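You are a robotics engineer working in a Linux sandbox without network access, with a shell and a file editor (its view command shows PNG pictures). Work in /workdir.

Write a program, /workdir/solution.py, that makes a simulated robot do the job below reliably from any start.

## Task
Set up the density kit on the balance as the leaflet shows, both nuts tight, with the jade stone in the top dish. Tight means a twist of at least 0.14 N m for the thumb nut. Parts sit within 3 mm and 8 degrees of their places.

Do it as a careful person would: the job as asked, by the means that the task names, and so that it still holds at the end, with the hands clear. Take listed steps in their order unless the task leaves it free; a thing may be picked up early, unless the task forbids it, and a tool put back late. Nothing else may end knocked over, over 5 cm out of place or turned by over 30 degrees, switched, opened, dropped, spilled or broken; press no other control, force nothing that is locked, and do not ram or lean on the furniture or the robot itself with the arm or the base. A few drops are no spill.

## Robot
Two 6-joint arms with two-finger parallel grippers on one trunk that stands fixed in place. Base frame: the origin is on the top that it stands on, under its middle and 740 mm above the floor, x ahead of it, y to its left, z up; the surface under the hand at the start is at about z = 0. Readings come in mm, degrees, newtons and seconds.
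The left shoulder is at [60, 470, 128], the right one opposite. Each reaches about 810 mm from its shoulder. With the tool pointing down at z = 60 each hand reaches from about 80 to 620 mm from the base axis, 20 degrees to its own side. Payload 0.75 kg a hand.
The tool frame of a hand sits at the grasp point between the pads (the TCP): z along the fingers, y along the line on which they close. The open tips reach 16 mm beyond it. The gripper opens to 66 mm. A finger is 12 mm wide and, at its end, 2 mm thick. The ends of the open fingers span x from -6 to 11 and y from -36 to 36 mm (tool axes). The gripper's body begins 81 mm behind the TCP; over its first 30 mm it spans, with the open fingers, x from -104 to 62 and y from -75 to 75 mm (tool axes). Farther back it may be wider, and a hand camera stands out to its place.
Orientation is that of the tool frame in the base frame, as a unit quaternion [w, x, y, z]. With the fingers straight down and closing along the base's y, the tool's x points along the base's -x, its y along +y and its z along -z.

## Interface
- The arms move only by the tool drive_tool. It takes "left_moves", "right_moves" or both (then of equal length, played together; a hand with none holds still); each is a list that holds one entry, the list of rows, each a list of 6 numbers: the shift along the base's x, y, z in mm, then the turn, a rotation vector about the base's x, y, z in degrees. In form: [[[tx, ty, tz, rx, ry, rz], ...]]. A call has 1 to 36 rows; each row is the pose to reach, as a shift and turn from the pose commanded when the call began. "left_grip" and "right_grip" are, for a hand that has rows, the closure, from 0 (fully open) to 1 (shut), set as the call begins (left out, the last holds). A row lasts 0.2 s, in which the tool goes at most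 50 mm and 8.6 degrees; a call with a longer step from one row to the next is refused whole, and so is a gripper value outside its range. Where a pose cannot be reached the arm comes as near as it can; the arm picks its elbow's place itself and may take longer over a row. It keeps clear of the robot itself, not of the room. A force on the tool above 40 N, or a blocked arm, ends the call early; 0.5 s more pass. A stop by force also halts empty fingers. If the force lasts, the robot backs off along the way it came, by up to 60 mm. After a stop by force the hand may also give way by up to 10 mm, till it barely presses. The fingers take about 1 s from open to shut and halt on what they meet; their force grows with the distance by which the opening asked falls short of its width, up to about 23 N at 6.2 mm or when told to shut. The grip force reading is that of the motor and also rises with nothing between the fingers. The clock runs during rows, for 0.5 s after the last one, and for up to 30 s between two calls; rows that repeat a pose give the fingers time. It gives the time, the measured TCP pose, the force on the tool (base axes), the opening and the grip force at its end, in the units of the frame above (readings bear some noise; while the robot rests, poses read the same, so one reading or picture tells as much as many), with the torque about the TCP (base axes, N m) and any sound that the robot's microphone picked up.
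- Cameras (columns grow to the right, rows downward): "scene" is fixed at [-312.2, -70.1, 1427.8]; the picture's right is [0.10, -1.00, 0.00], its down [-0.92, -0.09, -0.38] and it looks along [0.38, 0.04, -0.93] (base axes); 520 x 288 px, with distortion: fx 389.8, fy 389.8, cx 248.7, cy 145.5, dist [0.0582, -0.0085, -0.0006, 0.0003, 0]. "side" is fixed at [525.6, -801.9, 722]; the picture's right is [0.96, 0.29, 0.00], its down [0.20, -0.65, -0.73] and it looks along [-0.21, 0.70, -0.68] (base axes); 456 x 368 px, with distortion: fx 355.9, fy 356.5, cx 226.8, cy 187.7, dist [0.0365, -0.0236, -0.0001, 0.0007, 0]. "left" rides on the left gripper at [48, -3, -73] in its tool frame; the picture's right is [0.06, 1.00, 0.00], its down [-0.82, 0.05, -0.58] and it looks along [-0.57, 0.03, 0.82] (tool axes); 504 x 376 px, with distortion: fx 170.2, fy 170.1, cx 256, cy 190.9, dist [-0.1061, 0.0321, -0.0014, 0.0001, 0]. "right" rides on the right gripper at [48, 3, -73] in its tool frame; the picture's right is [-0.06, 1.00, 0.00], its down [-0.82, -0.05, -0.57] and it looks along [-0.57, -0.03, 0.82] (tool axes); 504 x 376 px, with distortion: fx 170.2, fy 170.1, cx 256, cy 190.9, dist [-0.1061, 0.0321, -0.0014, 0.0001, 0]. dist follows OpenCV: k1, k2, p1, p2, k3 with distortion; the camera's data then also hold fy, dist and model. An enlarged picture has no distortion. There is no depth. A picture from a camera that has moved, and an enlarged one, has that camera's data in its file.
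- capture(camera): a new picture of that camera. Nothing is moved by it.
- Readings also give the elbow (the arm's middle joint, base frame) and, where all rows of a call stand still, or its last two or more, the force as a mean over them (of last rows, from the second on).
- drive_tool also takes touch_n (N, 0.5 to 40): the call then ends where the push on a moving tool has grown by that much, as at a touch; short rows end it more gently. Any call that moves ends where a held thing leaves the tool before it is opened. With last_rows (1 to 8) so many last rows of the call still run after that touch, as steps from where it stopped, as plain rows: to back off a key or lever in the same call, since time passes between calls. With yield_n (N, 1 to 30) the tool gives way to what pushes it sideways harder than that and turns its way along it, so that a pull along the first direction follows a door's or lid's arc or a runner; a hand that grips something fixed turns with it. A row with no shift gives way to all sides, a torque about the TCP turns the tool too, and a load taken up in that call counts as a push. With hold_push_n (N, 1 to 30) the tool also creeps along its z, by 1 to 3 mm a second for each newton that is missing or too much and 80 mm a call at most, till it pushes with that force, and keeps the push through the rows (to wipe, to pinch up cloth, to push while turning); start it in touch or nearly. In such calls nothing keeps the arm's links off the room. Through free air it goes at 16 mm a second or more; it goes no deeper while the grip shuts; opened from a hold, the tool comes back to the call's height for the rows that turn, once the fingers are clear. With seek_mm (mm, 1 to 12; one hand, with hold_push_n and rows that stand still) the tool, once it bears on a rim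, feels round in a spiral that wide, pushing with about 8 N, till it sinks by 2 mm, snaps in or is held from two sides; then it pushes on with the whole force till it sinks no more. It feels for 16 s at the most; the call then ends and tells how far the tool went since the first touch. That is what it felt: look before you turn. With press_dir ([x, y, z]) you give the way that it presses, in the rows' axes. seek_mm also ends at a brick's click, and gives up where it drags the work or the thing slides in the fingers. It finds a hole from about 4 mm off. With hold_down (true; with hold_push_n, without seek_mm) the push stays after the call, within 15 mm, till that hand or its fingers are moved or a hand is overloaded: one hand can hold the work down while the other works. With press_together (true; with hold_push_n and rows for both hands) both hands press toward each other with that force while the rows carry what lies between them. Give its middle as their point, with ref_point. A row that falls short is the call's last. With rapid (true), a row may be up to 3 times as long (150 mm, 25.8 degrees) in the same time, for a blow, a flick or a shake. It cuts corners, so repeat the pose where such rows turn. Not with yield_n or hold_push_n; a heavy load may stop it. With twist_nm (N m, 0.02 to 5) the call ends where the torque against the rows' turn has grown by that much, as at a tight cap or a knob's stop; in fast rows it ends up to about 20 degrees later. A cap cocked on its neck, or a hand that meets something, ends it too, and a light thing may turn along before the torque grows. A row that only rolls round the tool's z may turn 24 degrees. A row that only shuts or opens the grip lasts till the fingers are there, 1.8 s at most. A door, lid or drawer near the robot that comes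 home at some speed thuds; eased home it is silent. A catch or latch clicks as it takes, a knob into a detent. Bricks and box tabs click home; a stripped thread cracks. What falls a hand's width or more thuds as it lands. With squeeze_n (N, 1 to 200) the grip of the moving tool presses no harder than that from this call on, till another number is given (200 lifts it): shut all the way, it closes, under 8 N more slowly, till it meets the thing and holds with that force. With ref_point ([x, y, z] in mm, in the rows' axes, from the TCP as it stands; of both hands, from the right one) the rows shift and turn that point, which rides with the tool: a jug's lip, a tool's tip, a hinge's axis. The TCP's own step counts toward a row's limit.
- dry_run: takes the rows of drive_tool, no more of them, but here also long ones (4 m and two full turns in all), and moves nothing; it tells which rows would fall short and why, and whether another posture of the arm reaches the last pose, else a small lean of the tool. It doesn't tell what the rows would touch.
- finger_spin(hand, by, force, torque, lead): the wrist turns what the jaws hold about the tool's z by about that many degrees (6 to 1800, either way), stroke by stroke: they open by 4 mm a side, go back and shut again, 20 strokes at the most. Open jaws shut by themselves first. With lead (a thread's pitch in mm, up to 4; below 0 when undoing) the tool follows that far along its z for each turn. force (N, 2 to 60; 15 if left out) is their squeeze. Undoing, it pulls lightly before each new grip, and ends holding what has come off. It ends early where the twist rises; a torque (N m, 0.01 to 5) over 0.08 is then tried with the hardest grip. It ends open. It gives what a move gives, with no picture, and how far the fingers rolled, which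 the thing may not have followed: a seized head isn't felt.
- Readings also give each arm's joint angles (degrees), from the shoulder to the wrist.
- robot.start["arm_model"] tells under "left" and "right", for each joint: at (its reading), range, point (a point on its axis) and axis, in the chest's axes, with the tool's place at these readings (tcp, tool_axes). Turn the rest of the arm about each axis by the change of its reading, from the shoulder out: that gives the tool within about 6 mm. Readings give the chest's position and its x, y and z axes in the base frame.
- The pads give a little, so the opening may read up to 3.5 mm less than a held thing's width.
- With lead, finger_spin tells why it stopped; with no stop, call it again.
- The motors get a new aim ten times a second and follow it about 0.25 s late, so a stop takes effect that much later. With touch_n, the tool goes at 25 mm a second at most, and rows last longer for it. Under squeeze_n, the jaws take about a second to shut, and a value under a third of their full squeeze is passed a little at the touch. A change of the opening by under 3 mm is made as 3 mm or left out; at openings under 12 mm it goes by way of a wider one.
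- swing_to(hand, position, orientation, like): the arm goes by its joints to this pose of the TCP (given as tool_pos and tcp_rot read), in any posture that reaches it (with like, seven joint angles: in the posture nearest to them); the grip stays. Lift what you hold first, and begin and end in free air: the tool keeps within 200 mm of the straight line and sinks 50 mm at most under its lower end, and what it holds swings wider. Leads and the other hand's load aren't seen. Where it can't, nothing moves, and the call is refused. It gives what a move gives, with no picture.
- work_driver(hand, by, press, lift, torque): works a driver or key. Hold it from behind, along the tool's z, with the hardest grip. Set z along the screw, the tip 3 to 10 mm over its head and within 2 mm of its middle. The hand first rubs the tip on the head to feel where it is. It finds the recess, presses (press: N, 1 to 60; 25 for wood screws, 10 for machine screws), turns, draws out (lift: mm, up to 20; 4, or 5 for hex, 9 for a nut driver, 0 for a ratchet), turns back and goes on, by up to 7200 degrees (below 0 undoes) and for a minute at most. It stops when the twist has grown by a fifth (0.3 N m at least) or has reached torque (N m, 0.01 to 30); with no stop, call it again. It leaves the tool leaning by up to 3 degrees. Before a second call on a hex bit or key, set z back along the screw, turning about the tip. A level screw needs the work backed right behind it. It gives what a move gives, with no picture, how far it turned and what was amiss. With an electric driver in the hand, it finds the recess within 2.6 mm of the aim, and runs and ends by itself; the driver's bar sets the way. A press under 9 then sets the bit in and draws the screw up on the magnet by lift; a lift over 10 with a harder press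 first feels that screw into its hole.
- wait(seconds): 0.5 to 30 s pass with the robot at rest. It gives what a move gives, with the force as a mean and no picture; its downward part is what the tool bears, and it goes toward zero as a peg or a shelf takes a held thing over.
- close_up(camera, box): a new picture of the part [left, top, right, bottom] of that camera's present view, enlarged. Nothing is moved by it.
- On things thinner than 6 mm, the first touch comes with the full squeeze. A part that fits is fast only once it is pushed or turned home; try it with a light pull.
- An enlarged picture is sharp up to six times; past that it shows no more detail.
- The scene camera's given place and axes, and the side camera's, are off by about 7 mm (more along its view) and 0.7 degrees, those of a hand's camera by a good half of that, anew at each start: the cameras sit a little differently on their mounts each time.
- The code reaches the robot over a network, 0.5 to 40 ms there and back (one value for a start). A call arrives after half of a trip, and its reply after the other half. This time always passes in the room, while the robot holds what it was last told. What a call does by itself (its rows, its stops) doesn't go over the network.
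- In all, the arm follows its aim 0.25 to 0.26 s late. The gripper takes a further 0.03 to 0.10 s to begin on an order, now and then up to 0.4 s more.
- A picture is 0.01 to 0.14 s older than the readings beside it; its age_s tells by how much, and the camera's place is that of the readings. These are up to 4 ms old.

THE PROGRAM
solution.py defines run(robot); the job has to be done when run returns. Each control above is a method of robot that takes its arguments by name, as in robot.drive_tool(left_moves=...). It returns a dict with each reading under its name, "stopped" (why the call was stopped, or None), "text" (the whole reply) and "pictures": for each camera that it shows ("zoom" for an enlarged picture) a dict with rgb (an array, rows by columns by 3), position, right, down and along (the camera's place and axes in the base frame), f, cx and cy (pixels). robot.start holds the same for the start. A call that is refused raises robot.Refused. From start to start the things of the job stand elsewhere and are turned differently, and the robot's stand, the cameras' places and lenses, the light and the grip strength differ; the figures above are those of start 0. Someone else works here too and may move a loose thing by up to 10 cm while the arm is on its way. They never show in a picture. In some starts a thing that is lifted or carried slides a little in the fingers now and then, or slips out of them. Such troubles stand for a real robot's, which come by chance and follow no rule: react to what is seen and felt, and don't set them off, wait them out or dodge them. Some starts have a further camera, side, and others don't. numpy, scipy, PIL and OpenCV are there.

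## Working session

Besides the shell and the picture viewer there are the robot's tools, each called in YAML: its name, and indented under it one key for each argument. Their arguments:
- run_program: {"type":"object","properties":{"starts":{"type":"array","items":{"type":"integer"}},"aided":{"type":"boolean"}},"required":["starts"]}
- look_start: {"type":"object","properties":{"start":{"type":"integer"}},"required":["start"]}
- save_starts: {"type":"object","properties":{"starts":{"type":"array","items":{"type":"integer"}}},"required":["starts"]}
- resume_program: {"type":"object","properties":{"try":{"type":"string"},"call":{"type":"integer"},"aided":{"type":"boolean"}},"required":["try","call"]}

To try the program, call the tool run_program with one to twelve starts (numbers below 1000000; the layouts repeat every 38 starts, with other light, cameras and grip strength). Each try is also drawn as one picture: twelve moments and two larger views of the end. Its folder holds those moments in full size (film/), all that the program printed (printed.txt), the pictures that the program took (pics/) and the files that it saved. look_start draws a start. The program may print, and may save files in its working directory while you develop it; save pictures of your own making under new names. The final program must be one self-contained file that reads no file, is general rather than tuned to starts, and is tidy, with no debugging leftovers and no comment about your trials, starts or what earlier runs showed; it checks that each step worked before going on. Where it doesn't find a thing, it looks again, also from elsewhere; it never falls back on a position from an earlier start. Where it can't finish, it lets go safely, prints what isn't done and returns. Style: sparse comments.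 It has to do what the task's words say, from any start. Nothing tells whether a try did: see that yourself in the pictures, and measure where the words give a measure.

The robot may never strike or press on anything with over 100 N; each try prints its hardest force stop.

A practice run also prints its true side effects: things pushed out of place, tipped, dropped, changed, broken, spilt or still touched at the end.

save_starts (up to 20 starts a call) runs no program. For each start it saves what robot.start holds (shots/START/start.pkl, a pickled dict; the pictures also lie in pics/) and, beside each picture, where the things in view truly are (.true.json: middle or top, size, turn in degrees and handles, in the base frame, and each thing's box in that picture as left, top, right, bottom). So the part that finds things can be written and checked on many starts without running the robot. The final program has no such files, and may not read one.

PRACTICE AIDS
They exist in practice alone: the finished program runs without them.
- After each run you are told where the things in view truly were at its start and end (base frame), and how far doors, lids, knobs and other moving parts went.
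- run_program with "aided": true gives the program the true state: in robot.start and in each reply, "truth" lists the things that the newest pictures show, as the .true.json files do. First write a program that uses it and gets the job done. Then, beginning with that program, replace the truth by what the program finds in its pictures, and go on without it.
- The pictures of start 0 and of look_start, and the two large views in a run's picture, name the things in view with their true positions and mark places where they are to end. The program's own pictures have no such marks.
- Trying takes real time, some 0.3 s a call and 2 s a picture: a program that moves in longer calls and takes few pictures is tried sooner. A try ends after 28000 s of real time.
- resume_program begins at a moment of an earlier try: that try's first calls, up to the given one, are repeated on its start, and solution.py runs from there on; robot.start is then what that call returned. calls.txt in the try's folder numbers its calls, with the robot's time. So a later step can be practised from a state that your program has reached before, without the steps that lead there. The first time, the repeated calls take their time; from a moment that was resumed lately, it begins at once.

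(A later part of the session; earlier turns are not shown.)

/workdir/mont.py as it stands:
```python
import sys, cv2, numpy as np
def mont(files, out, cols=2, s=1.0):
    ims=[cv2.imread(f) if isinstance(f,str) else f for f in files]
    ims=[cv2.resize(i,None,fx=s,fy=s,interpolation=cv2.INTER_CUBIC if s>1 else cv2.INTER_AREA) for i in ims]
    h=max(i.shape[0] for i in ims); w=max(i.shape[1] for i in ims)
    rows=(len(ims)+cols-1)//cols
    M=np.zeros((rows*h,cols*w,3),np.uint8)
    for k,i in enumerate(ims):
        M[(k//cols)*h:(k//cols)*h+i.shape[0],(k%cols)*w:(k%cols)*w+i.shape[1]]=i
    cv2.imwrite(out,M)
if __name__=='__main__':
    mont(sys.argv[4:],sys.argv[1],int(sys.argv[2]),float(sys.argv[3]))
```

```bash
cd /workdir; head -12 runs/004_start1/printed.txt; ls runs/004_start1/pics | grep png | tr '\n' ' '; P=runs/004_start1/pics; python3 mont.py tmp/a.png 4 0.9 $(ls $P/*zoom.png | head -7);  python3 mont.py tmp/b.png 2 1.5 $(ls $P/*right.png | tail -3) $(ls $P/*zoom.png | tail -1)
```

```text
right [ 300 -330  250] err [ 2.5 -1.2 -5.9] [-0.9  0.8  0.1] [0.0, 0.1, -4.4] [30.0, -14.3, 0.0, 102.3, -0.3, 93.2, 29.8] None 1.8 65.9
right [ 300 -330  250] err [ 0.8  0.1 -2.4] [ 0.2  1.3 -0.4] [-0.9, -1.2, -3.1] [29.7, -14.5, 0.0, 101.8, 0.8, 93.8, -59.9] None 4.9 65.9
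right [ 300 -330  250] err [ 0.  -0.2  0.6] [-1.4  0.6  0.5] [-2.1, 0.3, -1.5] [30.9, -14.5, 0.0, 101.3, -0.8, 94.4, 120.2] None 10.7 65.9
right [ 300 -330  300] err [0.5 2.1 0.6] [-0.1 -0.  -0.6] [0.5, 5.0, 1.1] [73.1, -39.0, 0.0, 141.2, -83.3, 72.2, 99.6] None 14.6 65.9
right [ 300 -330  300] err [ 0.5  1.1 -0.8] [-0.2  0.6  0.7] [-0.2, 2.3, -0.3] [72.4, -40.2, 0.0, 141.7, -82.7, 70.3, 8.2] None 17.8 65.9
right [ 300 -330  250] err [-1.3 -0.6  1.9] [-0.6 -0.6  0.3] [-3.1, -2.4, -4.7] [30.9, -15.7, 0.0, 102.1, -0.8, 93.4, 30.4] None 21.8 65.9
right [237 -29 150] err [ 0.6 -2.2  0.4] [-0.8 -0.5  0.1] [-3.0, -5.6, -3.2] [68.3, 24.0, 0.0, 71.3, -0.7, 85.2, 68.2] None 24.5 65.9
right [237 -29 150] err [ 0.9 -1.2 -0.3] [-0.7 -0.5  0.1] [0.2, -0.5, 1.6] [68.3, 24.2, 0.0, 71.1, -0.7, 85.2, 68.3] None 25.9 33.1
clock: 25.9
left_tool_pos: [284.0, 390.5, 271.6]
left_tcp_rot: [-0.004, -0.001, 1.0, 0.0]
left_force: [0.0, -0.3, -0.1]
000_left.png 000_right.png 000_scene.png 000_side.png 002_zoom.png 004_zoom.png 007_zoom.png 009_zoom.png 010_zoom.png 013_zoom.png 014_zoom.png 018_right.png 020_right.png 022_right.png 023_zoom.png 
```

View /workdir/tmp/a.png

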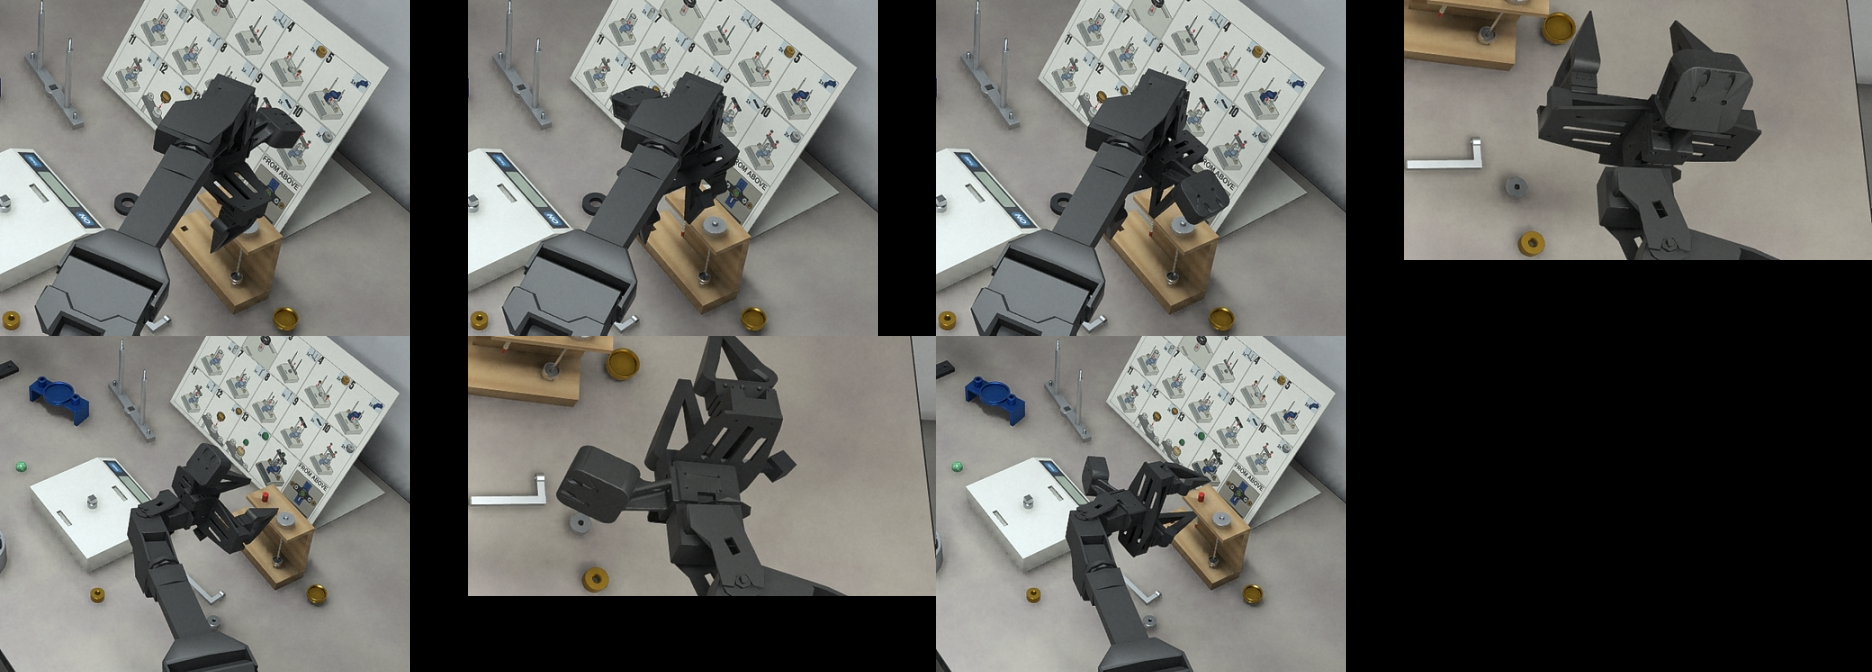

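View /workdir/tmp/b.png

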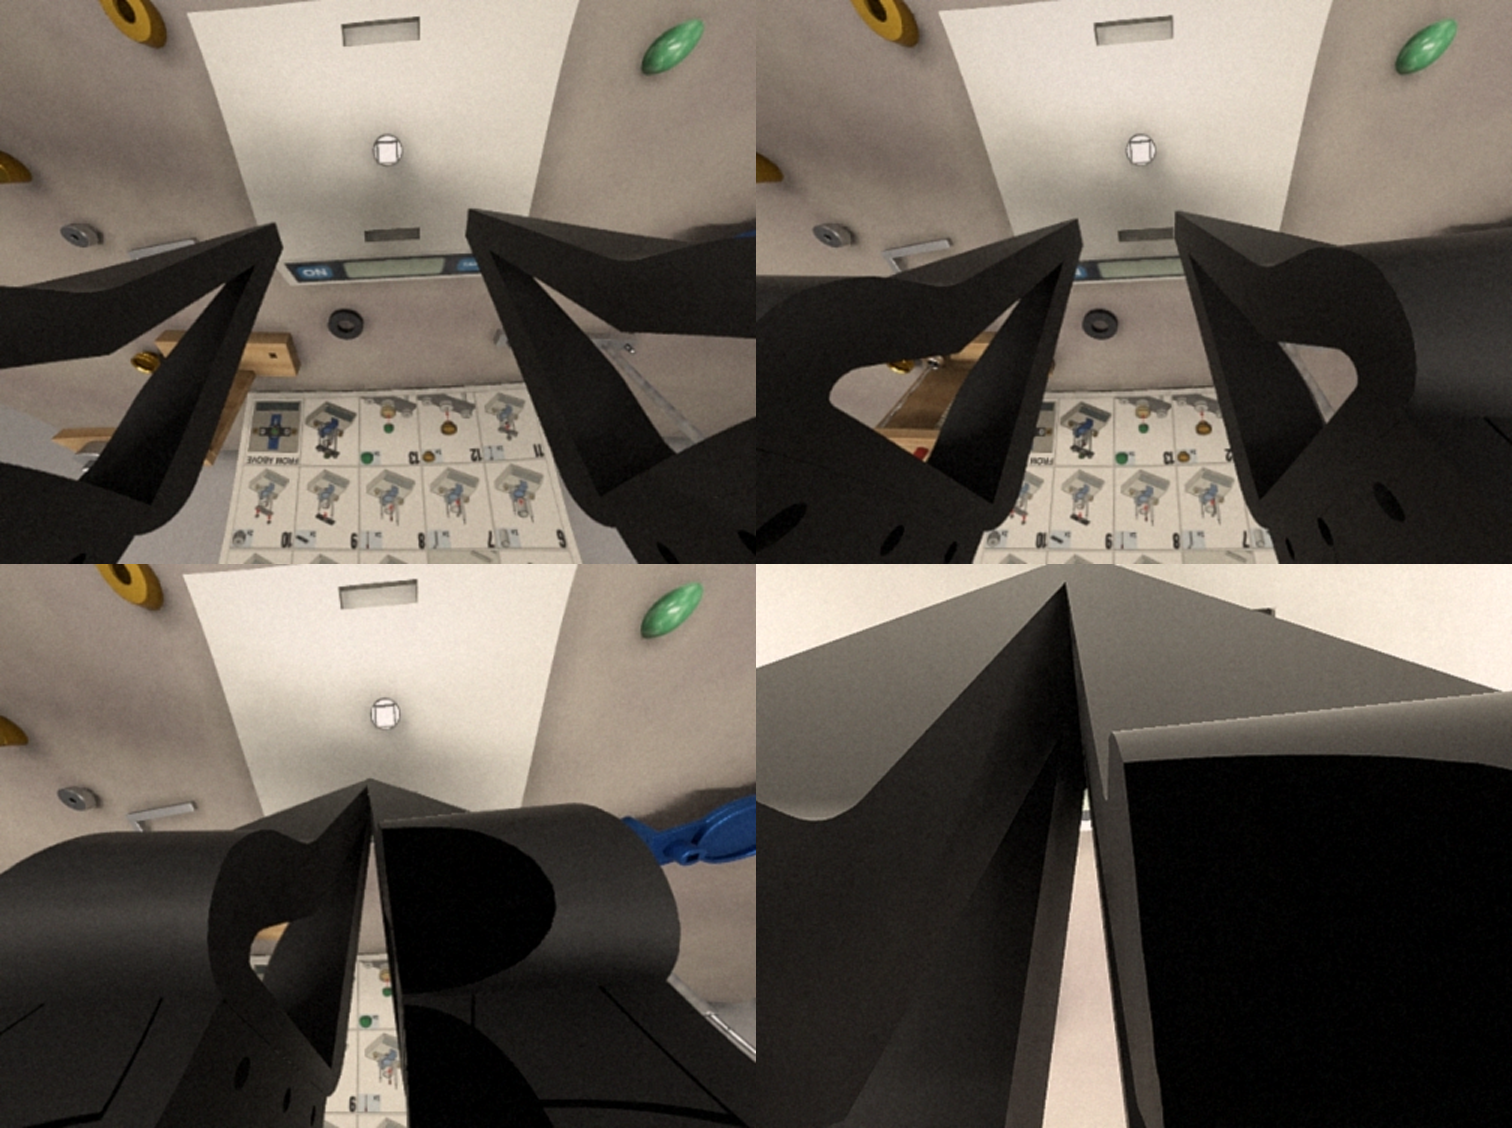

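```bash
cd /workdir
mkdir -p src; cat > src/a_kin.py <<'EOF'
import cv2
import numpy as np
from scipy.spatial.transform import Rotation

# ---------------------------------------------------------------- poses (4x4, mm and degrees)
UP = np.array([0.0, 0.0, 1.0])


def unit(v):
    v = np.asarray(v, float)
    return v / np.maximum(np.linalg.norm(v, axis=-1, keepdims=True), 1e-12)


def norm(v):
    return float(np.linalg.norm(v))


def wrap(a, period=360.0):
    return (a + period / 2) % period - period / 2


def pose(p=(0, 0, 0), R=None):
    T = np.eye(4)
    T[:3, 3] = p
    if R is not None:
        T[:3, :3] = R
    return T


def shift(x=0.0, y=0.0, z=0.0):
    return pose((x, y, z))


def turn(v):
    return pose(R=cv2.Rodrigues(np.radians(np.asarray(v, float)))[0])


def _axis_turn(a, i, j):
    c, s = np.cos(np.radians(a)), np.sin(np.radians(a))
    T = np.eye(4)
    T[i, i] = T[j, j] = c
    T[j, i], T[i, j] = s, -s
    return T


def rx(a):
    return _axis_turn(a, 1, 2)


def ry(a):
    return _axis_turn(a, 2, 0)


def rz(a):
    return _axis_turn(a, 0, 1)


def inv(T):
    return pose(-T[:3, :3].T @ T[:3, 3], T[:3, :3].T)


def apply(T, P):
    return np.asarray(P, float) @ T[:3, :3].T + T[:3, 3]


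def rotvec(T):
    return Rotation.from_matrix(T[:3, :3]).as_rotvec(degrees=True)


def diff(A, B):
    """Shift and turn, in the outer frame, that take pose B to pose A."""
    return np.r_[A[:3, 3] - B[:3, 3], rotvec(A[:3, :3] @ B[:3, :3].T)]


def moved(T, d):
    return pose(T[:3, 3] + d[:3], turn(d[3:])[:3, :3] @ T[:3, :3])


def yaw_of(T):
    return float(np.degrees(np.arctan2(T[1, 0] - T[0, 1], T[0, 0] + T[1, 1])))


def angle(a, b):
    return float(np.degrees(np.arccos(np.clip(unit(a) @ unit(b), -1, 1))))


def from_quat(p, q):
    return pose(p, Rotation.from_quat([q[1], q[2], q[3], q[0]]).as_matrix())


def to_quat(T):
    x, y, z, w = Rotation.from_matrix(T[:3, :3]).as_quat()
    return [float(w), float(x), float(y), float(z)]


# ---------------------------------------------------------------- the arms' geometry
UPPER, FORE, HAND = (59.55, 0, 300.0), 300.0, 199.7
Q_LOW = np.array([-175, -104, 2, -175, -105, -175.0])
Q_HIGH = np.array([175, 70, 178, 175, 126, 175.0])


def chain(base, q):
    """Frames of the six joints and of the TCP."""
    out, T = [], pose(base)
    for step in (rz(q[0]), ry(q[1]), pose(UPPER) @ ry(q[2]), shift(z=FORE) @ rz(q[3]), ry(q[4]), rz(q[5]),
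                 shift(z=HAND)):
        T = T @ step
        out.append(T)
    return out


def fk(base, q):
    return chain(base, q)[-1]


def jacobian(base, q):
    """TCP shift (mm) and turn (degrees) for one degree of each joint."""
    F = chain(base, q)
    axes = np.array([F[j][:3, k] for j, k in enumerate((2, 1, 1, 2, 1, 2))])
    arms = F[6][:3, 3] - np.array([f[:3, 3] for f in F[:6]])
    return np.vstack([np.radians(np.cross(axes, arms)).T, axes.T])


def ik(base, T, near=None):
    """Elbow-up joint angles for a TCP pose, or None out of reach."""
    w = T[:3, 3] - HAND * T[:3, 2] - base
    up, r, d = np.hypot(UPPER[0], UPPER[2]), np.hypot(w[0], w[1]), norm(w)
    if not 60 < d < up + FORE - 0.2:
        return None
    inner = np.degrees(np.arccos((up * up + d * d - FORE * FORE) / (2 * up * d)))
    bend = 180 - np.degrees(np.arccos((up * up + FORE * FORE - d * d) / (2 * up * FORE)))
    crook = np.degrees(np.arctan2(UPPER[0], UPPER[2]))
    q1 = np.degrees(np.arctan2(w[1], w[0]))
    q2 = np.degrees(np.arctan2(r, w[2])) - inner - crook
    q3 = bend + crook
    M = (rz(q1) @ ry(q2 + q3))[:3, :3].T @ T[:3, :3]
    q5 = np.degrees(np.arccos(np.clip(M[2, 2], -1, 1)))
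    q4 = np.degrees(np.arctan2(M[1, 2], M[0, 2]))
    q6 = np.degrees(np.arctan2(M[2, 1], -M[2, 0]))
    q = np.array([q1, q2, q3, q4, q5, q6])
    if near is not None:
        if near[4] < 0:
            q[3:] = q4 + 180, -q5, q6 + 180
        q[[3, 5]] = near[[3, 5]] + wrap(q[[3, 5]] - near[[3, 5]])
    return q
EOF
cat > exp_common.py <<'EOF'
import pickle
LOG=[]
def strip(r):
    return {k:v for k,v in r.items() if k!='pictures'}
class Raw:
    def __init__(s,robot,h):
        s.robot,s.h=robot,h; s.base=np.array([60,470 if h=='left' else -470,128.]); s.r=robot.start
        s.cmd=s.read()
    def read(s): return from_quat(s.r[s.h+'_tool_pos'],s.r[s.h+'_tcp_rot'])
    def swing(s,T):
        s.r=s.robot.swing_to(hand=s.h,position=list(map(float,T[:3,3])),orientation=to_quat(T)); s.cmd=T
        LOG.append(dict(kind='swing',h=s.h,cmd=T,r=strip(s.r)))
    def go(s,T,step=30,hold=0,tag='',**k):
        d=diff(T,s.cmd); n=int(max(1,np.ceil(norm(d[:3])/step),np.ceil(norm(d[3:])/7)))
        if n>34:
            s.go(moved(s.cmd,d/2),step); return s.go(T,step,hold,tag,**k)
        rows=[list(map(float,d*(i+1)/n)) for i in range(n)]; rows+= [rows[-1]]*hold
        s.r=s.robot.drive_tool(**{s.h+'_moves':[rows]},**k); s.cmd=T
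        LOG.append(dict(kind='go',h=s.h,cmd=T,r=strip(s.r),tag=tag))
        if s.r['stopped']: print('STOP',s.r['text'])
    def shot(s,tag='',box=None,cam=None):
        cam=cam or s.h
        p=s.robot.capture(camera=cam)['pictures'][cam] if box is None else s.robot.close_up(camera=cam,box=[float(b) for b in box])['pictures']['zoom']
        LOG.append(dict(kind='shot',h=s.h,cam=cam,cmd=s.cmd,r=strip(s.r),pic=p,tag=tag,box=box)); return p
def dump(robot):
    pickle.dump(dict(start=robot.start,log=LOG),open('log.pkl','wb'))
DOWN=ry(180)
EOF
cat > exp1.py <<'EOF'
def run(robot):
    rng=np.random.default_rng(0)
    A=Raw(robot,'right')
    print(robot.dry_run(right_moves=[[[10,0,0,0,0,0]]])['text'])
    print(robot.dry_run(right_moves=[[[900,0,0,0,0,0]]])['text'])
    for P in ([280,-50,170],[300,-380,200]):
        T=pose(P)@DOWN
        A.swing(pose([P[0],P[1],240])@DOWN); print(A.r['text'])
        A.go(T)
        q0=ik(A.base,T)
        for j in range(6):
            for a in (3,3.2,3.4,3.45,3.5,3.5,2.5,1.5,1,0.5,0,-0.2,-0.4,-2,0):
                q=q0.copy(); q[j]+=a; A.go(fk(A.base,q),tag='j%d'%j)
        q=q0.copy()
        for i in range(40):
            q=q0+rng.normal(size=6)*1.5; A.go(fk(A.base,q),tag='rnd',step=rng.choice([3,10,30]))
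            if i%4==0: A.go(fk(A.base,q),tag='again',hold=4)
    dump(robot)
EOF
cat src/a_kin.py exp_common.py exp1.py > solution.py
```

```text
(no output)
```

run_program:
  starts: [1,9]

```text
start 1: the program ran to its end; ended at 270 s after 286 calls; force stops 0; side effects: none; picture: runs/005_start1/film.png
truly, at the start (base frame, mm): density balance middle [237.0, -29.0, 32.0], turned 89.0 degrees; dust collar middle [394.0, -88.0, 5.0], turned 26.0 degrees; weighing frame middle [439.0, 178.0, 76.0], turned -98.0 degrees; counterweight middle [133.0, -179.0, 6.0], turned 95.0 degrees; counterweight middle [206.0, -345.0, 6.0], turned -108.0 degrees; beaker bridge middle [324.0, 266.0, 28.0], turned 19.0 degrees; small beaker middle [125.0, 241.0, 35.0], turned 116.0 degrees; thermometer post middle [298.0, -256.0, 5.0], turned 5.0 degrees; thermometer middle [425.0, -240.0, 102.0], turned -93.0 degrees; cross bar middle [248.0, 425.0, 5.0], turned -178.0 degrees; basket hanger middle [422.0, -296.0, 86.0], turned -93.0 degrees; weighing dish middle [444.0, -377.0, 9.0], turned 98.0 degrees; jade stone middle [175.0, 158.0, 7.0], turned 119.0 degrees; thumb nut middle [199.0, -479.0, 7.0], turned -54.0 degrees; thumb nut middle [264.0, -330.0, 7.0], turned -43.0 degrees; parts holder middle [431.0, -245.0, 64.0], turned -93.0 degrees
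truly, at the end (base frame, mm): density balance middle [237.0, -29.0, 32.0], turned 89.0 degrees; dust collar middle [394.0, -88.0, 5.0], turned 26.0 degrees; weighing frame middle [439.0, 178.0, 76.0], turned -98.0 degrees; counterweight middle [133.0, -179.0, 6.0], turned 95.0 degrees; counterweight middle [206.0, -345.0, 6.0], turned -108.0 degrees; beaker bridge middle [324.0, 266.0, 28.0], turned 19.0 degrees; small beaker middle [125.0, 241.0, 35.0], turned 116.0 degrees; thermometer post middle [298.0, -256.0, 5.0], turned 5.0 degrees; cross bar middle [248.0, 425.0, 5.0], turned -178.0 degrees; basket hanger middle [422.0, -296.0, 86.0], turned -93.0 degrees; weighing dish middle [444.0, -377.0, 9.0], turned 98.0 degrees; jade stone middle [175.0, 158.0, 7.0], turned 119.0 degrees; thumb nut middle [199.0, -479.0, 7.0], turned -54.0 degrees; thumb nut middle [264.0, -330.0, 7.0], turned -43.0 degrees; parts holder middle [431.0, -245.0, 64.0], turned -93.0 degrees
every row is in reach
right hand would fall short: row 1 (row 1: the arm is stretched; short by 699.0 mm and 0.0 degrees; no clear posture reaches the last pose from here)
clock: 2.0
left_tool_pos: [284.0, 390.2, 271.7]
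left_tcp_rot: [-0.004, 0.0, 1.0, 0.001]
left_force: [0.5, 0.0, 0.6]
left_torque: [0.03, -0.07, 0.02]
left_grip_width: 65.9
left_finger_force: 0.0
left_joint angles: [19.5, -22.0, 0.0, 103.8, 0.1, 98.7, 19.5]
left_elbow: [6.0, 489.1, 428.1]
right_tool_pos: [280.6, -51.2, 233.9]
right_tcp_rot: [-0.003, -0.001, 1.0, -0.004]
right_force: [-5.3, -8.9, -5.7]
right_torque: [0.16, -0.04, 0.01]
right_grip_width: 65.9
right_finger_force: 0.1
right_joint angles: [62.1, 25.2, 0.0, 53.3, 0.2, 102.2, 62.0]
right_elbow: [144.9, -308.9, 374.1]
chest position: [0.1, 0.2, 127.9]
chest axes: [[1.0, 0.0, 0.0], [0.0, 1.0, 0.0], [0.0, 0.0, 1.0]]
clock: 140.3
left_tool_pos: [283.9, 390.5, 271.7]
left_tcp_rot: [-0.005, 0.0, 1.0, 0.0]
left_force: [0.7, 0.1, -1.1]
left_torque: [0.0, -0.04, 0.02]
left_grip_width: 65.9
left_finger_force: 0.0
left_joint angles: [19.4, -22.0, 0.0, 103.8, 0.2, 98.8, 19.4]
left_elbow: [6.0, 489.1, 428.1]
right_tool_pos: [303.5, -377.2, 234.0]
right_tcp_rot: [-0.009, 0.003, 1.0, -0.003]
right_force: [4.3, 2.4, 1.8]
right_torque: [0.1, -0.19, -0.02]
right_grip_width: 65.9
right_finger_force: 0.0
right_joint angles: [20.8, -17.9, 0.0, 107.6, 0.1, 91.5, 21.0]
right_elbow: [27.0, -483.1, 431.8]
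chest position: [0.1, 0.2, 127.9]
chest axes: [[1.0, -0.0001, 0.0], [0.0001, 1.0, 0.0], [0.0, 0.0, 1.0]]

start 9: the program ran to its end; ended at 269 s after 286 calls; force stops 0; side effects: none; picture: runs/005_start9/film.png
truly, at the start (base frame, mm): density balance middle [359.0, 54.0, 32.0], turned -88.0 degrees; dust collar middle [239.0, -104.0, 5.0], turned 82.0 degrees; weighing frame middle [425.0, 323.0, 76.0], turned -74.0 degrees; counterweight middle [257.0, -249.0, 6.0], turned -28.0 degrees; counterweight middle [297.0, -99.0, 6.0], turned 174.0 degrees; beaker bridge middle [298.0, 227.0, 28.0], turned -76.0 degrees; small beaker middle [107.0, 98.0, 35.0], turned 86.0 degrees; thermometer post middle [193.0, -38.0, 17.0], turned 112.0 degrees; thermometer middle [457.0, -173.0, 102.0], turned -98.0 degrees; cross bar middle [199.0, 369.0, 5.0], turned 57.0 degrees; basket hanger middle [449.0, -229.0, 86.0], turned -98.0 degrees; weighing dish middle [165.0, -305.0, 9.0], turned 73.0 degrees; jade stone middle [299.0, 331.0, 7.0], turned 45.0 degrees; thumb nut middle [173.0, 71.0, 7.0], turned 52.0 degrees; thumb nut middle [330.0, -282.0, 7.0], turned 65.0 degrees; parts holder middle [463.0, -179.0, 64.0], turned -98.0 degrees
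truly, at the end (base frame, mm): density balance middle [359.0, 54.0, 32.0], turned -88.0 degrees; dust collar middle [239.0, -104.0, 5.0], turned 82.0 degrees; weighing frame middle [425.0, 323.0, 76.0], turned -74.0 degrees; counterweight middle [257.0, -249.0, 6.0], turned -28.0 degrees; counterweight middle [297.0, -99.0, 6.0], turned 174.0 degrees; beaker bridge middle [298.0, 227.0, 28.0], turned -76.0 degrees; small beaker middle [107.0, 98.0, 35.0], turned 86.0 degrees; thermometer post middle [193.0, -38.0, 17.0], turned 112.0 degrees; thermometer middle [457.0, -173.0, 102.0], turned -98.0 degrees; cross bar middle [199.0, 369.0, 5.0], turned 57.0 degrees; basket hanger middle [449.0, -229.0, 86.0], turned -98.0 degrees; weighing dish middle [165.0, -305.0, 9.0], turned 73.0 degrees; jade stone middle [299.0, 331.0, 7.0], turned 45.0 degrees; thumb nut middle [173.0, 71.0, 7.0], turned 52.0 degrees; thumb nut middle [330.0, -282.0, 7.0], turned 65.0 degrees; parts holder middle [463.0, -179.0, 64.0], turned -98.0 degrees
every row is in reach
right hand would fall short: row 1 (row 1: the arm is stretched; short by 699.0 mm and 0.0 degrees; no clear posture reaches the last pose from here)
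clock: 2.0
left_tool_pos: [380.3, 373.7, 264.3]
left_tcp_rot: [-0.004, 0.0, 1.0, 0.001]
left_force: [1.6, -0.6, 1.5]
left_torque: [0.05, 0.12, 0.04]
left_grip_width: 66.1
left_finger_force: 0.1
left_joint angles: [16.7, -4.1, 0.0, 87.9, 0.1, 96.7, 16.7]
left_elbow: [95.9, 459.0, 432.1]
right_tool_pos: [280.3, -51.7, 233.9]
right_tcp_rot: [-0.004, -0.001, 1.0, -0.006]
right_force: [-5.8, -10.9, -6.3]
right_torque: [0.13, -0.07, 0.0]
right_grip_width: 66.1
right_finger_force: 0.0
right_joint angles: [62.2, 25.2, 0.0, 53.4, 0.0, 102.3, 62.1]
right_elbow: [145.1, -309.0, 373.9]
chest position: [-0.2, -0.0, 127.9]
chest axes: [[1.0, 0.0, 0.0], [0.0, 1.0, 0.0], [0.0, 0.0, 1.0]]
clock: 139.8
left_tool_pos: [380.9, 373.9, 264.1]
left_tcp_rot: [-0.003, -0.001, 1.0, -0.001]
left_force: [-0.3, 0.2, -0.2]
left_torque: [-0.01, -0.01, 0.03]
left_grip_width: 66.1
left_finger_force: 0.0
left_joint angles: [16.6, -4.1, 0.0, 88.0, 0.2, 96.5, 16.6]
left_elbow: [95.9, 459.0, 432.1]
right_tool_pos: [304.1, -377.1, 234.5]
right_tcp_rot: [-0.008, -0.001, 1.0, -0.004]
right_force: [5.3, 2.5, 3.0]
right_torque: [0.14, -0.19, -0.02]
right_grip_width: 66.1
right_finger_force: 0.0
right_joint angles: [20.9, -17.9, 0.0, 107.4, 0.0, 91.4, 20.8]
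right_elbow: [27.3, -483.0, 432.1]
chest position: [-0.2, -0.0, 127.9]
chest axes: [[1.0, -0.0001, 0.0], [0.0001, 1.0, 0.0], [0.0, 0.0, 1.0]]
```

```bash
cd /workdir; python3 -c "import matplotlib; print(matplotlib.__version__)"; cat > an1.py <<'EOF'
import pickle,sys
exec(open('src/a_kin.py').read())
np.set_printoptions(precision=2,suppress=True,linewidth=170)
base=np.array([60,-470,128.])
L=pickle.load(open('runs/005_start1/log.pkl','rb'))['log']
E=[];prev=None
for k,e in enumerate(L):
    r=e['r']; T=from_quat(r['right_tool_pos'],r['right_tcp_rot']); qr=np.array(r['right_joint angles'])[[0,1,3,4,5,6]]
    q=ik(base,T,qr); qc=ik(base,e['cmd'],qr)
    E.append(np.r_[diff(T,fk(base,qr)),q-qr])
    t=e.get('tag','')
    if k<92 and t.startswith('j'):
        j=int(t[1])
        if j in(0,1,2,4) : print(t,'cmd %.2f q %.2f lag %.2f'%(qc[j],q[j],qc[j]-q[j]),end=' | ')
        if L[k+1].get('tag')!=t: print()
    if 92<=k<112: print(t,'dq',q-prev,'lag',qc-q)
    prev=q
E=np.array(E); print(E.mean(0),E.std(0))
EOF
python3 an1.py
```

```text
j0 cmd 65.35 q 65.19 lag 0.16 | j0 cmd 65.55 q 65.42 lag 0.13 | j0 cmd 65.75 q 65.63 lag 0.12 | j0 cmd 65.80 q 65.65 lag 0.15 | j0 cmd 65.85 q 65.69 lag 0.16 | j0 cmd 65.85 q 65.73 lag 0.12 | j0 cmd 64.85 q 65.07 lag -0.22 | j0 cmd 63.85 q 64.16 lag -0.30 | j0 cmd 63.35 q 63.57 lag -0.21 | j0 cmd 62.85 q 63.08 lag -0.22 | j0 cmd 62.35 q 62.60 lag -0.25 | j0 cmd 62.15 q 62.40 lag -0.24 | j0 cmd 61.95 q 62.14 lag -0.19 | j0 cmd 60.35 q 60.62 lag -0.27 | j0 cmd 62.35 q 62.21 lag 0.15 | 
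j1 cmd 26.51 q 26.54 lag -0.03 | j1 cmd 26.71 q 26.81 lag -0.10 | j1 cmd 26.91 q 27.05 lag -0.14 | j1 cmd 26.96 q 27.08 lag -0.12 | j1 cmd 27.01 q 27.09 lag -0.08 | j1 cmd 27.01 q 27.07 lag -0.06 | j1 cmd 26.01 q 27.11 lag -1.10 | j1 cmd 25.01 q 27.11 lag -2.10 | j1 cmd 24.51 q 26.95 lag -2.44 | j1 cmd 24.01 q 26.30 lag -2.28 | j1 cmd 23.51 q 26.09 lag -2.58 | j1 cmd 23.31 q 25.98 lag -2.66 | j1 cmd 23.11 q 25.43 lag -2.32 | j1 cmd 21.51 q 24.06 lag -2.55 | j1 cmd 23.51 q 23.89 lag -0.37 | 
j2 cmd 71.33 q 71.38 lag -0.05 | j2 cmd 71.53 q 71.52 lag 0.01 | j2 cmd 71.73 q 71.53 lag 0.20 | j2 cmd 71.78 q 71.71 lag 0.07 | j2 cmd 71.83 q 71.87 lag -0.04 | j2 cmd 71.83 q 71.95 lag -0.12 | j2 cmd 70.83 q 71.63 lag -0.80 | j2 cmd 69.83 q 70.65 lag -0.82 | j2 cmd 69.33 q 70.21 lag -0.88 | j2 cmd 68.83 q 69.75 lag -0.93 | j2 cmd 68.33 q 69.05 lag -0.72 | j2 cmd 68.13 q 68.69 lag -0.56 | j2 cmd 67.93 q 68.65 lag -0.72 | j2 cmd 66.33 q 67.45 lag -1.12 | j2 cmd 68.33 q 68.55 lag -0.22 | 

j4 cmd 91.16 q 90.52 lag 0.64 | j4 cmd 91.36 q 90.53 lag 0.82 | j4 cmd 91.56 q 91.22 lag 0.34 | j4 cmd 91.61 q 91.27 lag 0.34 | j4 cmd 91.66 q 91.30 lag 0.36 | j4 cmd 91.66 q 91.30 lag 0.35 | j4 cmd 90.66 q 91.00 lag -0.34 | j4 cmd 89.66 q 89.88 lag -0.22 | j4 cmd 89.16 q 89.63 lag -0.47 | j4 cmd 88.66 q 88.58 lag 0.08 | j4 cmd 88.16 q 88.06 lag 0.10 | j4 cmd 87.96 q 88.16 lag -0.20 | j4 cmd 87.76 q 88.17 lag -0.42 | j4 cmd 86.16 q 86.58 lag -0.42 | j4 cmd 88.16 q 87.31 lag 0.85 | 

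rnd dq [ 0.08 -0.06  0.74  0.11 -0.63  0.53] lag [ 0.09 -0.88 -0.3   0.13 -0.04  0.33]
again dq [ 0.02 -0.02  0.08  0.   -0.07  0.02] lag [ 0.07 -0.86 -0.38  0.12  0.02  0.31]
rnd dq [ 1.23  0.08 -2.06 -0.89  0.46 -3.44] lag [ 0.07 -1.8  -1.18 -0.07  0.43 -0.28]
rnd dq [-1.31 -0.22 -0.09 -0.1   0.02  3.62] lag [-0.37 -2.39 -0.3   0.15 -0.12  0.2 ]
rnd dq [-0.18  1.62  0.05  1.18  1.27 -0.11] lag [-0.05 -0.09 -0.25  0.31  0.44 -0.17]
rnd dq [-0.75 -1.22  0.56  0.11 -2.51 -0.3 ] lag [-0.22 -2.3  -0.49 -0.    0.07 -0.32]
again dq [-0.08 -0.06 -0.12  0.05  0.07  0.03] lag [-0.14 -2.25 -0.37 -0.06 -0.   -0.35]
rnd dq [ 1.59 -0.1   1.38 -1.21  0.8   1.08] lag [ 0.2  -0.45 -0.54 -0.16  0.52  0.06]
rnd dq [ 1.64 -0.31  1.35  2.54  1.62 -0.56] lag [-0.01 -2.35 -0.15  0.3   0.26 -0.16]
rnd dq [-0.01  2.53  0.43  0.35 -0.25 -2.27] lag [-0.05 -0.04 -0.14 -0.09 -0.13 -0.1 ]
rnd dq [-2.01 -0.08 -3.89 -1.37 -0.11  2.59] lag [-0.23 -1.92 -0.88 -0.1   0.09  0.17]
again dq [-0.02 -0.04 -0.13 -0.05  0.01 -0.02] lag [-0.21 -1.88 -0.76 -0.05  0.07  0.18]
rnd dq [-1.01 -1.3  -0.11  1.73 -1.43 -0.05] lag [-0.19 -2.22 -0.47  0.24  0.12 -0.32]
rnd dq [ 0.3   0.6   3.78 -1.31 -2.61 -0.51] lag [ 0.12  0.2  -0.52 -0.11  0.17 -0.22]
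rnd dq [ 1.88 -0.57  0.2  -2.74  2.31  0.86] lag [ 0.13 -2.52  0.04 -0.3   0.17  0.24]
rnd dq [-1.1   1.24 -1.1   0.66  0.09 -2.65] lag [-0.19  0.17 -1.31  0.08  0.51 -0.15]
again dq [-0.12  0.29 -0.3   0.09  0.06 -0.13] lag [-0.07 -0.12 -1.02 -0.02  0.45 -0.02]
rnd dq [ 0.63 -0.01  0.98 -0.12  2.83  0.97] lag [ 0.17 -2.25 -0.33 -0.08  0.72  0.22]
rnd dq [ 1.35 -1.45 -2.46  1.51 -0.38  0.58] lag [ 0.23 -2.32 -0.92 -0.08  0.11  0.31]
rnd dq [-3.93 -1.45  1.3   0.67 -1.75 -1.21] lag [-0.21 -2.32 -0.36  0.35  0.06 -0.33]
[ 0.08  0.02 -0.02 -0.01 -0.05 -0.05  0.01 -0.01  0.01 -0.03 -0.04  0.07] [0.25 0.2  0.27 0.06 0.06 0.06 0.04 0.05 0.07 0.05 0.07 0.06]Traceback (most recent call last):
  File "<string>", line 1, in <module>
    import matplotlib; print(matplotlib.__version__)
    ^^^^^^^^^^^^^^^^^
ModuleNotFoundError: No module named 'matplotlib'
```

```bash
cd /workdir; cat > exp2.py <<'EOF'
CAM=np.array([48,0,-73.])
def view_pose(X,d,tilt,az,off=15):
    # sight line leans by tilt toward azimuth az
    R=(rz(az)@ry(-(tilt-off))@DOWN)
    ray=R[:3,:3]@np.array([-np.sin(np.radians(off)),0,np.cos(np.radians(off))])
    return pose(np.array(X)-d*ray-R[:3,:3]@CAM,R[:3,:3])
def projw(p,X):
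    d=np.array(X)-p['position']; c=np.array([[d@p['right'],d@p['down'],d@p['along']]])
    K=np.array([[p['f'],0,p['cx']],[0,p['fy'],p['cy']],[0,0,1]])
    return cv2.projectPoints(c,np.zeros(3),np.zeros(3),K,np.array(p['dist']))[0][0,0]
def run(robot):
    A={h:Raw(robot,h) for h in('left','right')}
    home={'left':pose([300,400,260])@DOWN,'right':pose([300,-400,260])@DOWN}
    for h in A: A[h].swing(home[h])
    def visit(h,name,X,rad,views):
        a=A[h]
        for d,tilt,az in views:
            T=view_pose(X,d,tilt,az); q=ik(a.base,T)
            if q is None or (q<Q_LOW+3).any() or (q>Q_HIGH-3).any(): print('skip',name,d,tilt,az); continue
            up=a.cmd.copy(); up[2,3]=max(up[2,3],200); a.go(up)
            U=T.copy(); U[2,3]=max(U[2,3],200); a.go(U); a.go(T)
            p=a.shot(name); u=projw(p,X); w=170*(rad/d+0.1)*1.33
            if w<200: a.shot(name,[max(0,u[0]-w),max(0,u[1]-w*.75),min(503,u[0]+w),min(375,u[1]+w*.75)])
        up=a.cmd.copy(); up[2,3]=max(up[2,3],200); a.go(up)
    V=[(120,5,30),(130,55,30),(130,55,-20)]
    visit('right','pin',[237,-29,55],12,[(120,5,60),(130,55,60),(130,65,100),(130,55,10)])
    visit('right','balance',[237,-29,45],200,[(220,5,60),(220,40,60),(250,55,90),(250,45,10),(250,10,-20),(250,10,120),(260,30,-90)])
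    visit('right','collar',[394,-88,5],22,[(120,5,60),(130,40,90)])
    visit('right','cw',[133,-179,6],14,[(120,5,60),(130,55,80)])
    visit('right','post',[298,-256,5],42,[(120,5,0),(130,50,0),(140,50,80)])
    visit('right','nut',[264,-330,7],14,[(120,5,0),(130,50,20)])
    visit('right','dish',[444,-377,9],20,[(170,25,50),(140,55,50)])
    visit('right','holder',[431,-245,70],100,[(230,10,0),(220,55,0),(220,60,60)])
    visit('right','hanger',[422,-296,135],25,[(130,10,0),(130,65,0)])
    visit('right','thermo',[425,-240,135],25,[(130,10,0),(130,65,0)])
    visit('right','basket',[422,-296,40],25,[(170,55,0)])
    A['right'].go(home['right'])
    visit('left','frame',[439,178,70],110,[(260,20,-10),(220,55,-10),(220,50,-60)])
    visit('left','hub',[439,178,8],30,[(170,45,-10)])
    visit('left','fend',[451,261,8],25,[(150,40,-70)])
    visit('left','ftop',[446,225,140],25,[(120,10,-10),(120,65,-10)])
    visit('left','bridge',[324,266,40],70,[(140,5,20),(150,55,20),(150,55,-70)])
    visit('left','socket',[310,306,50],20,[(120,5,-70),(120,40,-70)])
    visit('left','bar',[248,425,5],70,[(130,5,-90),(140,45,-70)])
    visit('left','beaker',[125,241,40],45,[(150,5,-70),(160,55,-70)])
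    visit('left','jade',[175,158,7],14,[(120,5,-70),(130,35,-30)])
    dump(robot)
EOF
cat src/a_kin.py exp_common.py exp2.py > solution.py
```

```text
(no output)
```

run_program:
  starts: [1]

```text
start 1: the program ran to its end; ended at 240 s after 252 calls; force stops 0; side effects: none; picture: runs/006_start1/film.png
truly, at the start (base frame, mm): density balance middle [237.0, -29.0, 32.0], turned 89.0 degrees; dust collar middle [394.0, -88.0, 5.0], turned 26.0 degrees; weighing frame middle [439.0, 178.0, 76.0], turned -98.0 degrees; counterweight middle [133.0, -179.0, 6.0], turned 95.0 degrees; counterweight middle [206.0, -345.0, 6.0], turned -108.0 degrees; beaker bridge middle [324.0, 266.0, 28.0], turned 19.0 degrees; small beaker middle [125.0, 241.0, 35.0], turned 116.0 degrees; thermometer post middle [298.0, -256.0, 5.0], turned 5.0 degrees; thermometer middle [425.0, -240.0, 102.0], turned -93.0 degrees; cross bar middle [248.0, 425.0, 5.0], turned -178.0 degrees; basket hanger middle [422.0, -296.0, 86.0], turned -93.0 degrees; weighing dish middle [444.0, -377.0, 9.0], turned 98.0 degrees; jade stone middle [175.0, 158.0, 7.0], turned 119.0 degrees; thumb nut middle [199.0, -479.0, 7.0], turned -54.0 degrees; thumb nut middle [264.0, -330.0, 7.0], turned -43.0 degrees; parts holder middle [431.0, -245.0, 64.0], turned -93.0 degrees
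truly, at the end (base frame, mm): density balance middle [237.0, -29.0, 32.0], turned 89.0 degrees; dust collar middle [389.0, 9.0, 5.0], turned 26.0 degrees; weighing frame middle [439.0, 178.0, 76.0], turned -98.0 degrees; counterweight middle [133.0, -179.0, 6.0], turned 95.0 degrees; counterweight middle [206.0, -345.0, 6.0], turned -108.0 degrees; beaker bridge middle [324.0, 266.0, 28.0], turned 19.0 degrees; small beaker middle [125.0, 241.0, 35.0], turned 116.0 degrees; thermometer post middle [298.0, -256.0, 5.0], turned 5.0 degrees; thermometer middle [425.0, -240.0, 102.0], turned -93.0 degrees; cross bar middle [248.0, 425.0, 5.0], turned -178.0 degrees; basket hanger middle [422.0, -296.0, 86.0], turned -93.0 degrees; weighing dish middle [444.0, -377.0, 9.0], turned 98.0 degrees; jade stone middle [175.0, 158.0, 7.0], turned 119.0 degrees; thumb nut middle [199.0, -479.0, 7.0], turned -54.0 degrees; thumb nut middle [264.0, -330.0, 7.0], turned -43.0 degrees; parts holder middle [431.0, -245.0, 64.0], turned -93.0 degrees
skip balance 260 30 -90
STOP clock: 225.9
left_tool_pos: [123.4, 250.8, 189.7]
left_tcp_rot: [0.079, 0.566, 0.819, -0.053]
left_force: [0.9, 1.6, -3.3]
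left_torque: [-0.2, -0.01, 0.02]
left_grip_width: 65.9
left_finger_force: 0.1
left_joint angles: [74.9, -31.9, 0.0, 127.3, -1.3, 73.8, 5.8]
left_elbow: [32.0, 573.8, 413.9]
right_tool_pos: [259.4, -392.3, 260.2]
right_tcp_rot: [0.003, -0.122, 0.992, -0.019]
right_force: [0.2, -0.1, 0.5]
right_torque: [0.01, 0.01, 0.0]
right_grip_width: 65.9
right_finger_force: 0.1
right_joint angles: [23.3, -27.0, 0.0, 109.8, -2.2, 97.4, 9.0]
right_elbow: [-16.1, -502.9, 421.9]
left joints allow a turn about the tool's z of: [180.0, -170.0]
the left upper arm leant on something, up to 77 N
chest position: [0.1, 0.3, 127.9]
chest axes: [[1.0, 0.0, 0.0], [0.0, 1.0, 0.0], [0.0, 0.0, 1.0]]
hardest press of base, trunk or arm so far: 65 N
stops so far: 1
stopped in row 6 (left hand): the arm was blocked (upper arm on something outside); the commanded pose is now the measured one
```

```bash
cd /workdir; cat > sheet.py <<'EOF'
import pickle,sys,cv2,numpy as np
from mont import mont
def shots(run): return [e for e in pickle.load(open(f'runs/{run}/log.pkl','rb'))['log'] if e['kind']=='shot']
def bgr(e,txt=None):
    im=cv2.cvtColor(e['pic']['rgb'],cv2.COLOR_RGB2BGR)
    if txt is not None: cv2.putText(im,str(txt),(4,16),0,0.55,(0,0,255),1,cv2.LINE_AA)
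    return im
EOF
python3 - <<'EOF'
from sheet import *
S=shots('006_start1')
print([(i,e['tag'],e['box'] is not None) for i,e in enumerate(S) if e['box'] is None])
Z=[bgr(e,f"{i} {e['tag']}") for i,e in enumerate(S) if e['box'] is not None]
print(len(Z))
mont(Z[:16],'tmp/a.png',4,0.95); mont(Z[16:],'tmp/b.png',4,0.95)
EOF
```

```text
[(0, 'pin', False), (2, 'pin', False), (4, 'pin', False), (6, 'pin', False), (8, 'balance', False), (9, 'balance', False), (10, 'balance', False), (11, 'balance', False), (12, 'balance', False), (13, 'balance', False), (14, 'collar', False), (16, 'collar', False), (18, 'cw', False), (20, 'cw', False), (22, 'post', False), (24, 'post', False), (26, 'post', False), (28, 'nut', False), (30, 'nut', False), (32, 'dish', False), (34, 'dish', False), (36, 'holder', False), (38, 'holder', False), (40, 'holder', False), (42, 'hanger', False), (44, 'hanger', False), (46, 'thermo', False), (48, 'thermo', False), (50, 'basket', False), (52, 'frame', False), (54, 'frame', False), (56, 'frame', False), (58, 'hub', False), (60, 'fend', False), (62, 'ftop', False), (64, 'ftop', False), (66, 'bridge', False), (68, 'bridge', False), (70, 'bridge', False), (72, 'socket', False), (74, 'socket', False), (76, 'bar', False), (78, 'bar', False), (80, 'beaker', False), (82, 'beaker', False), (84, 'jade', False), (86, 'jade', False)]
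41
```

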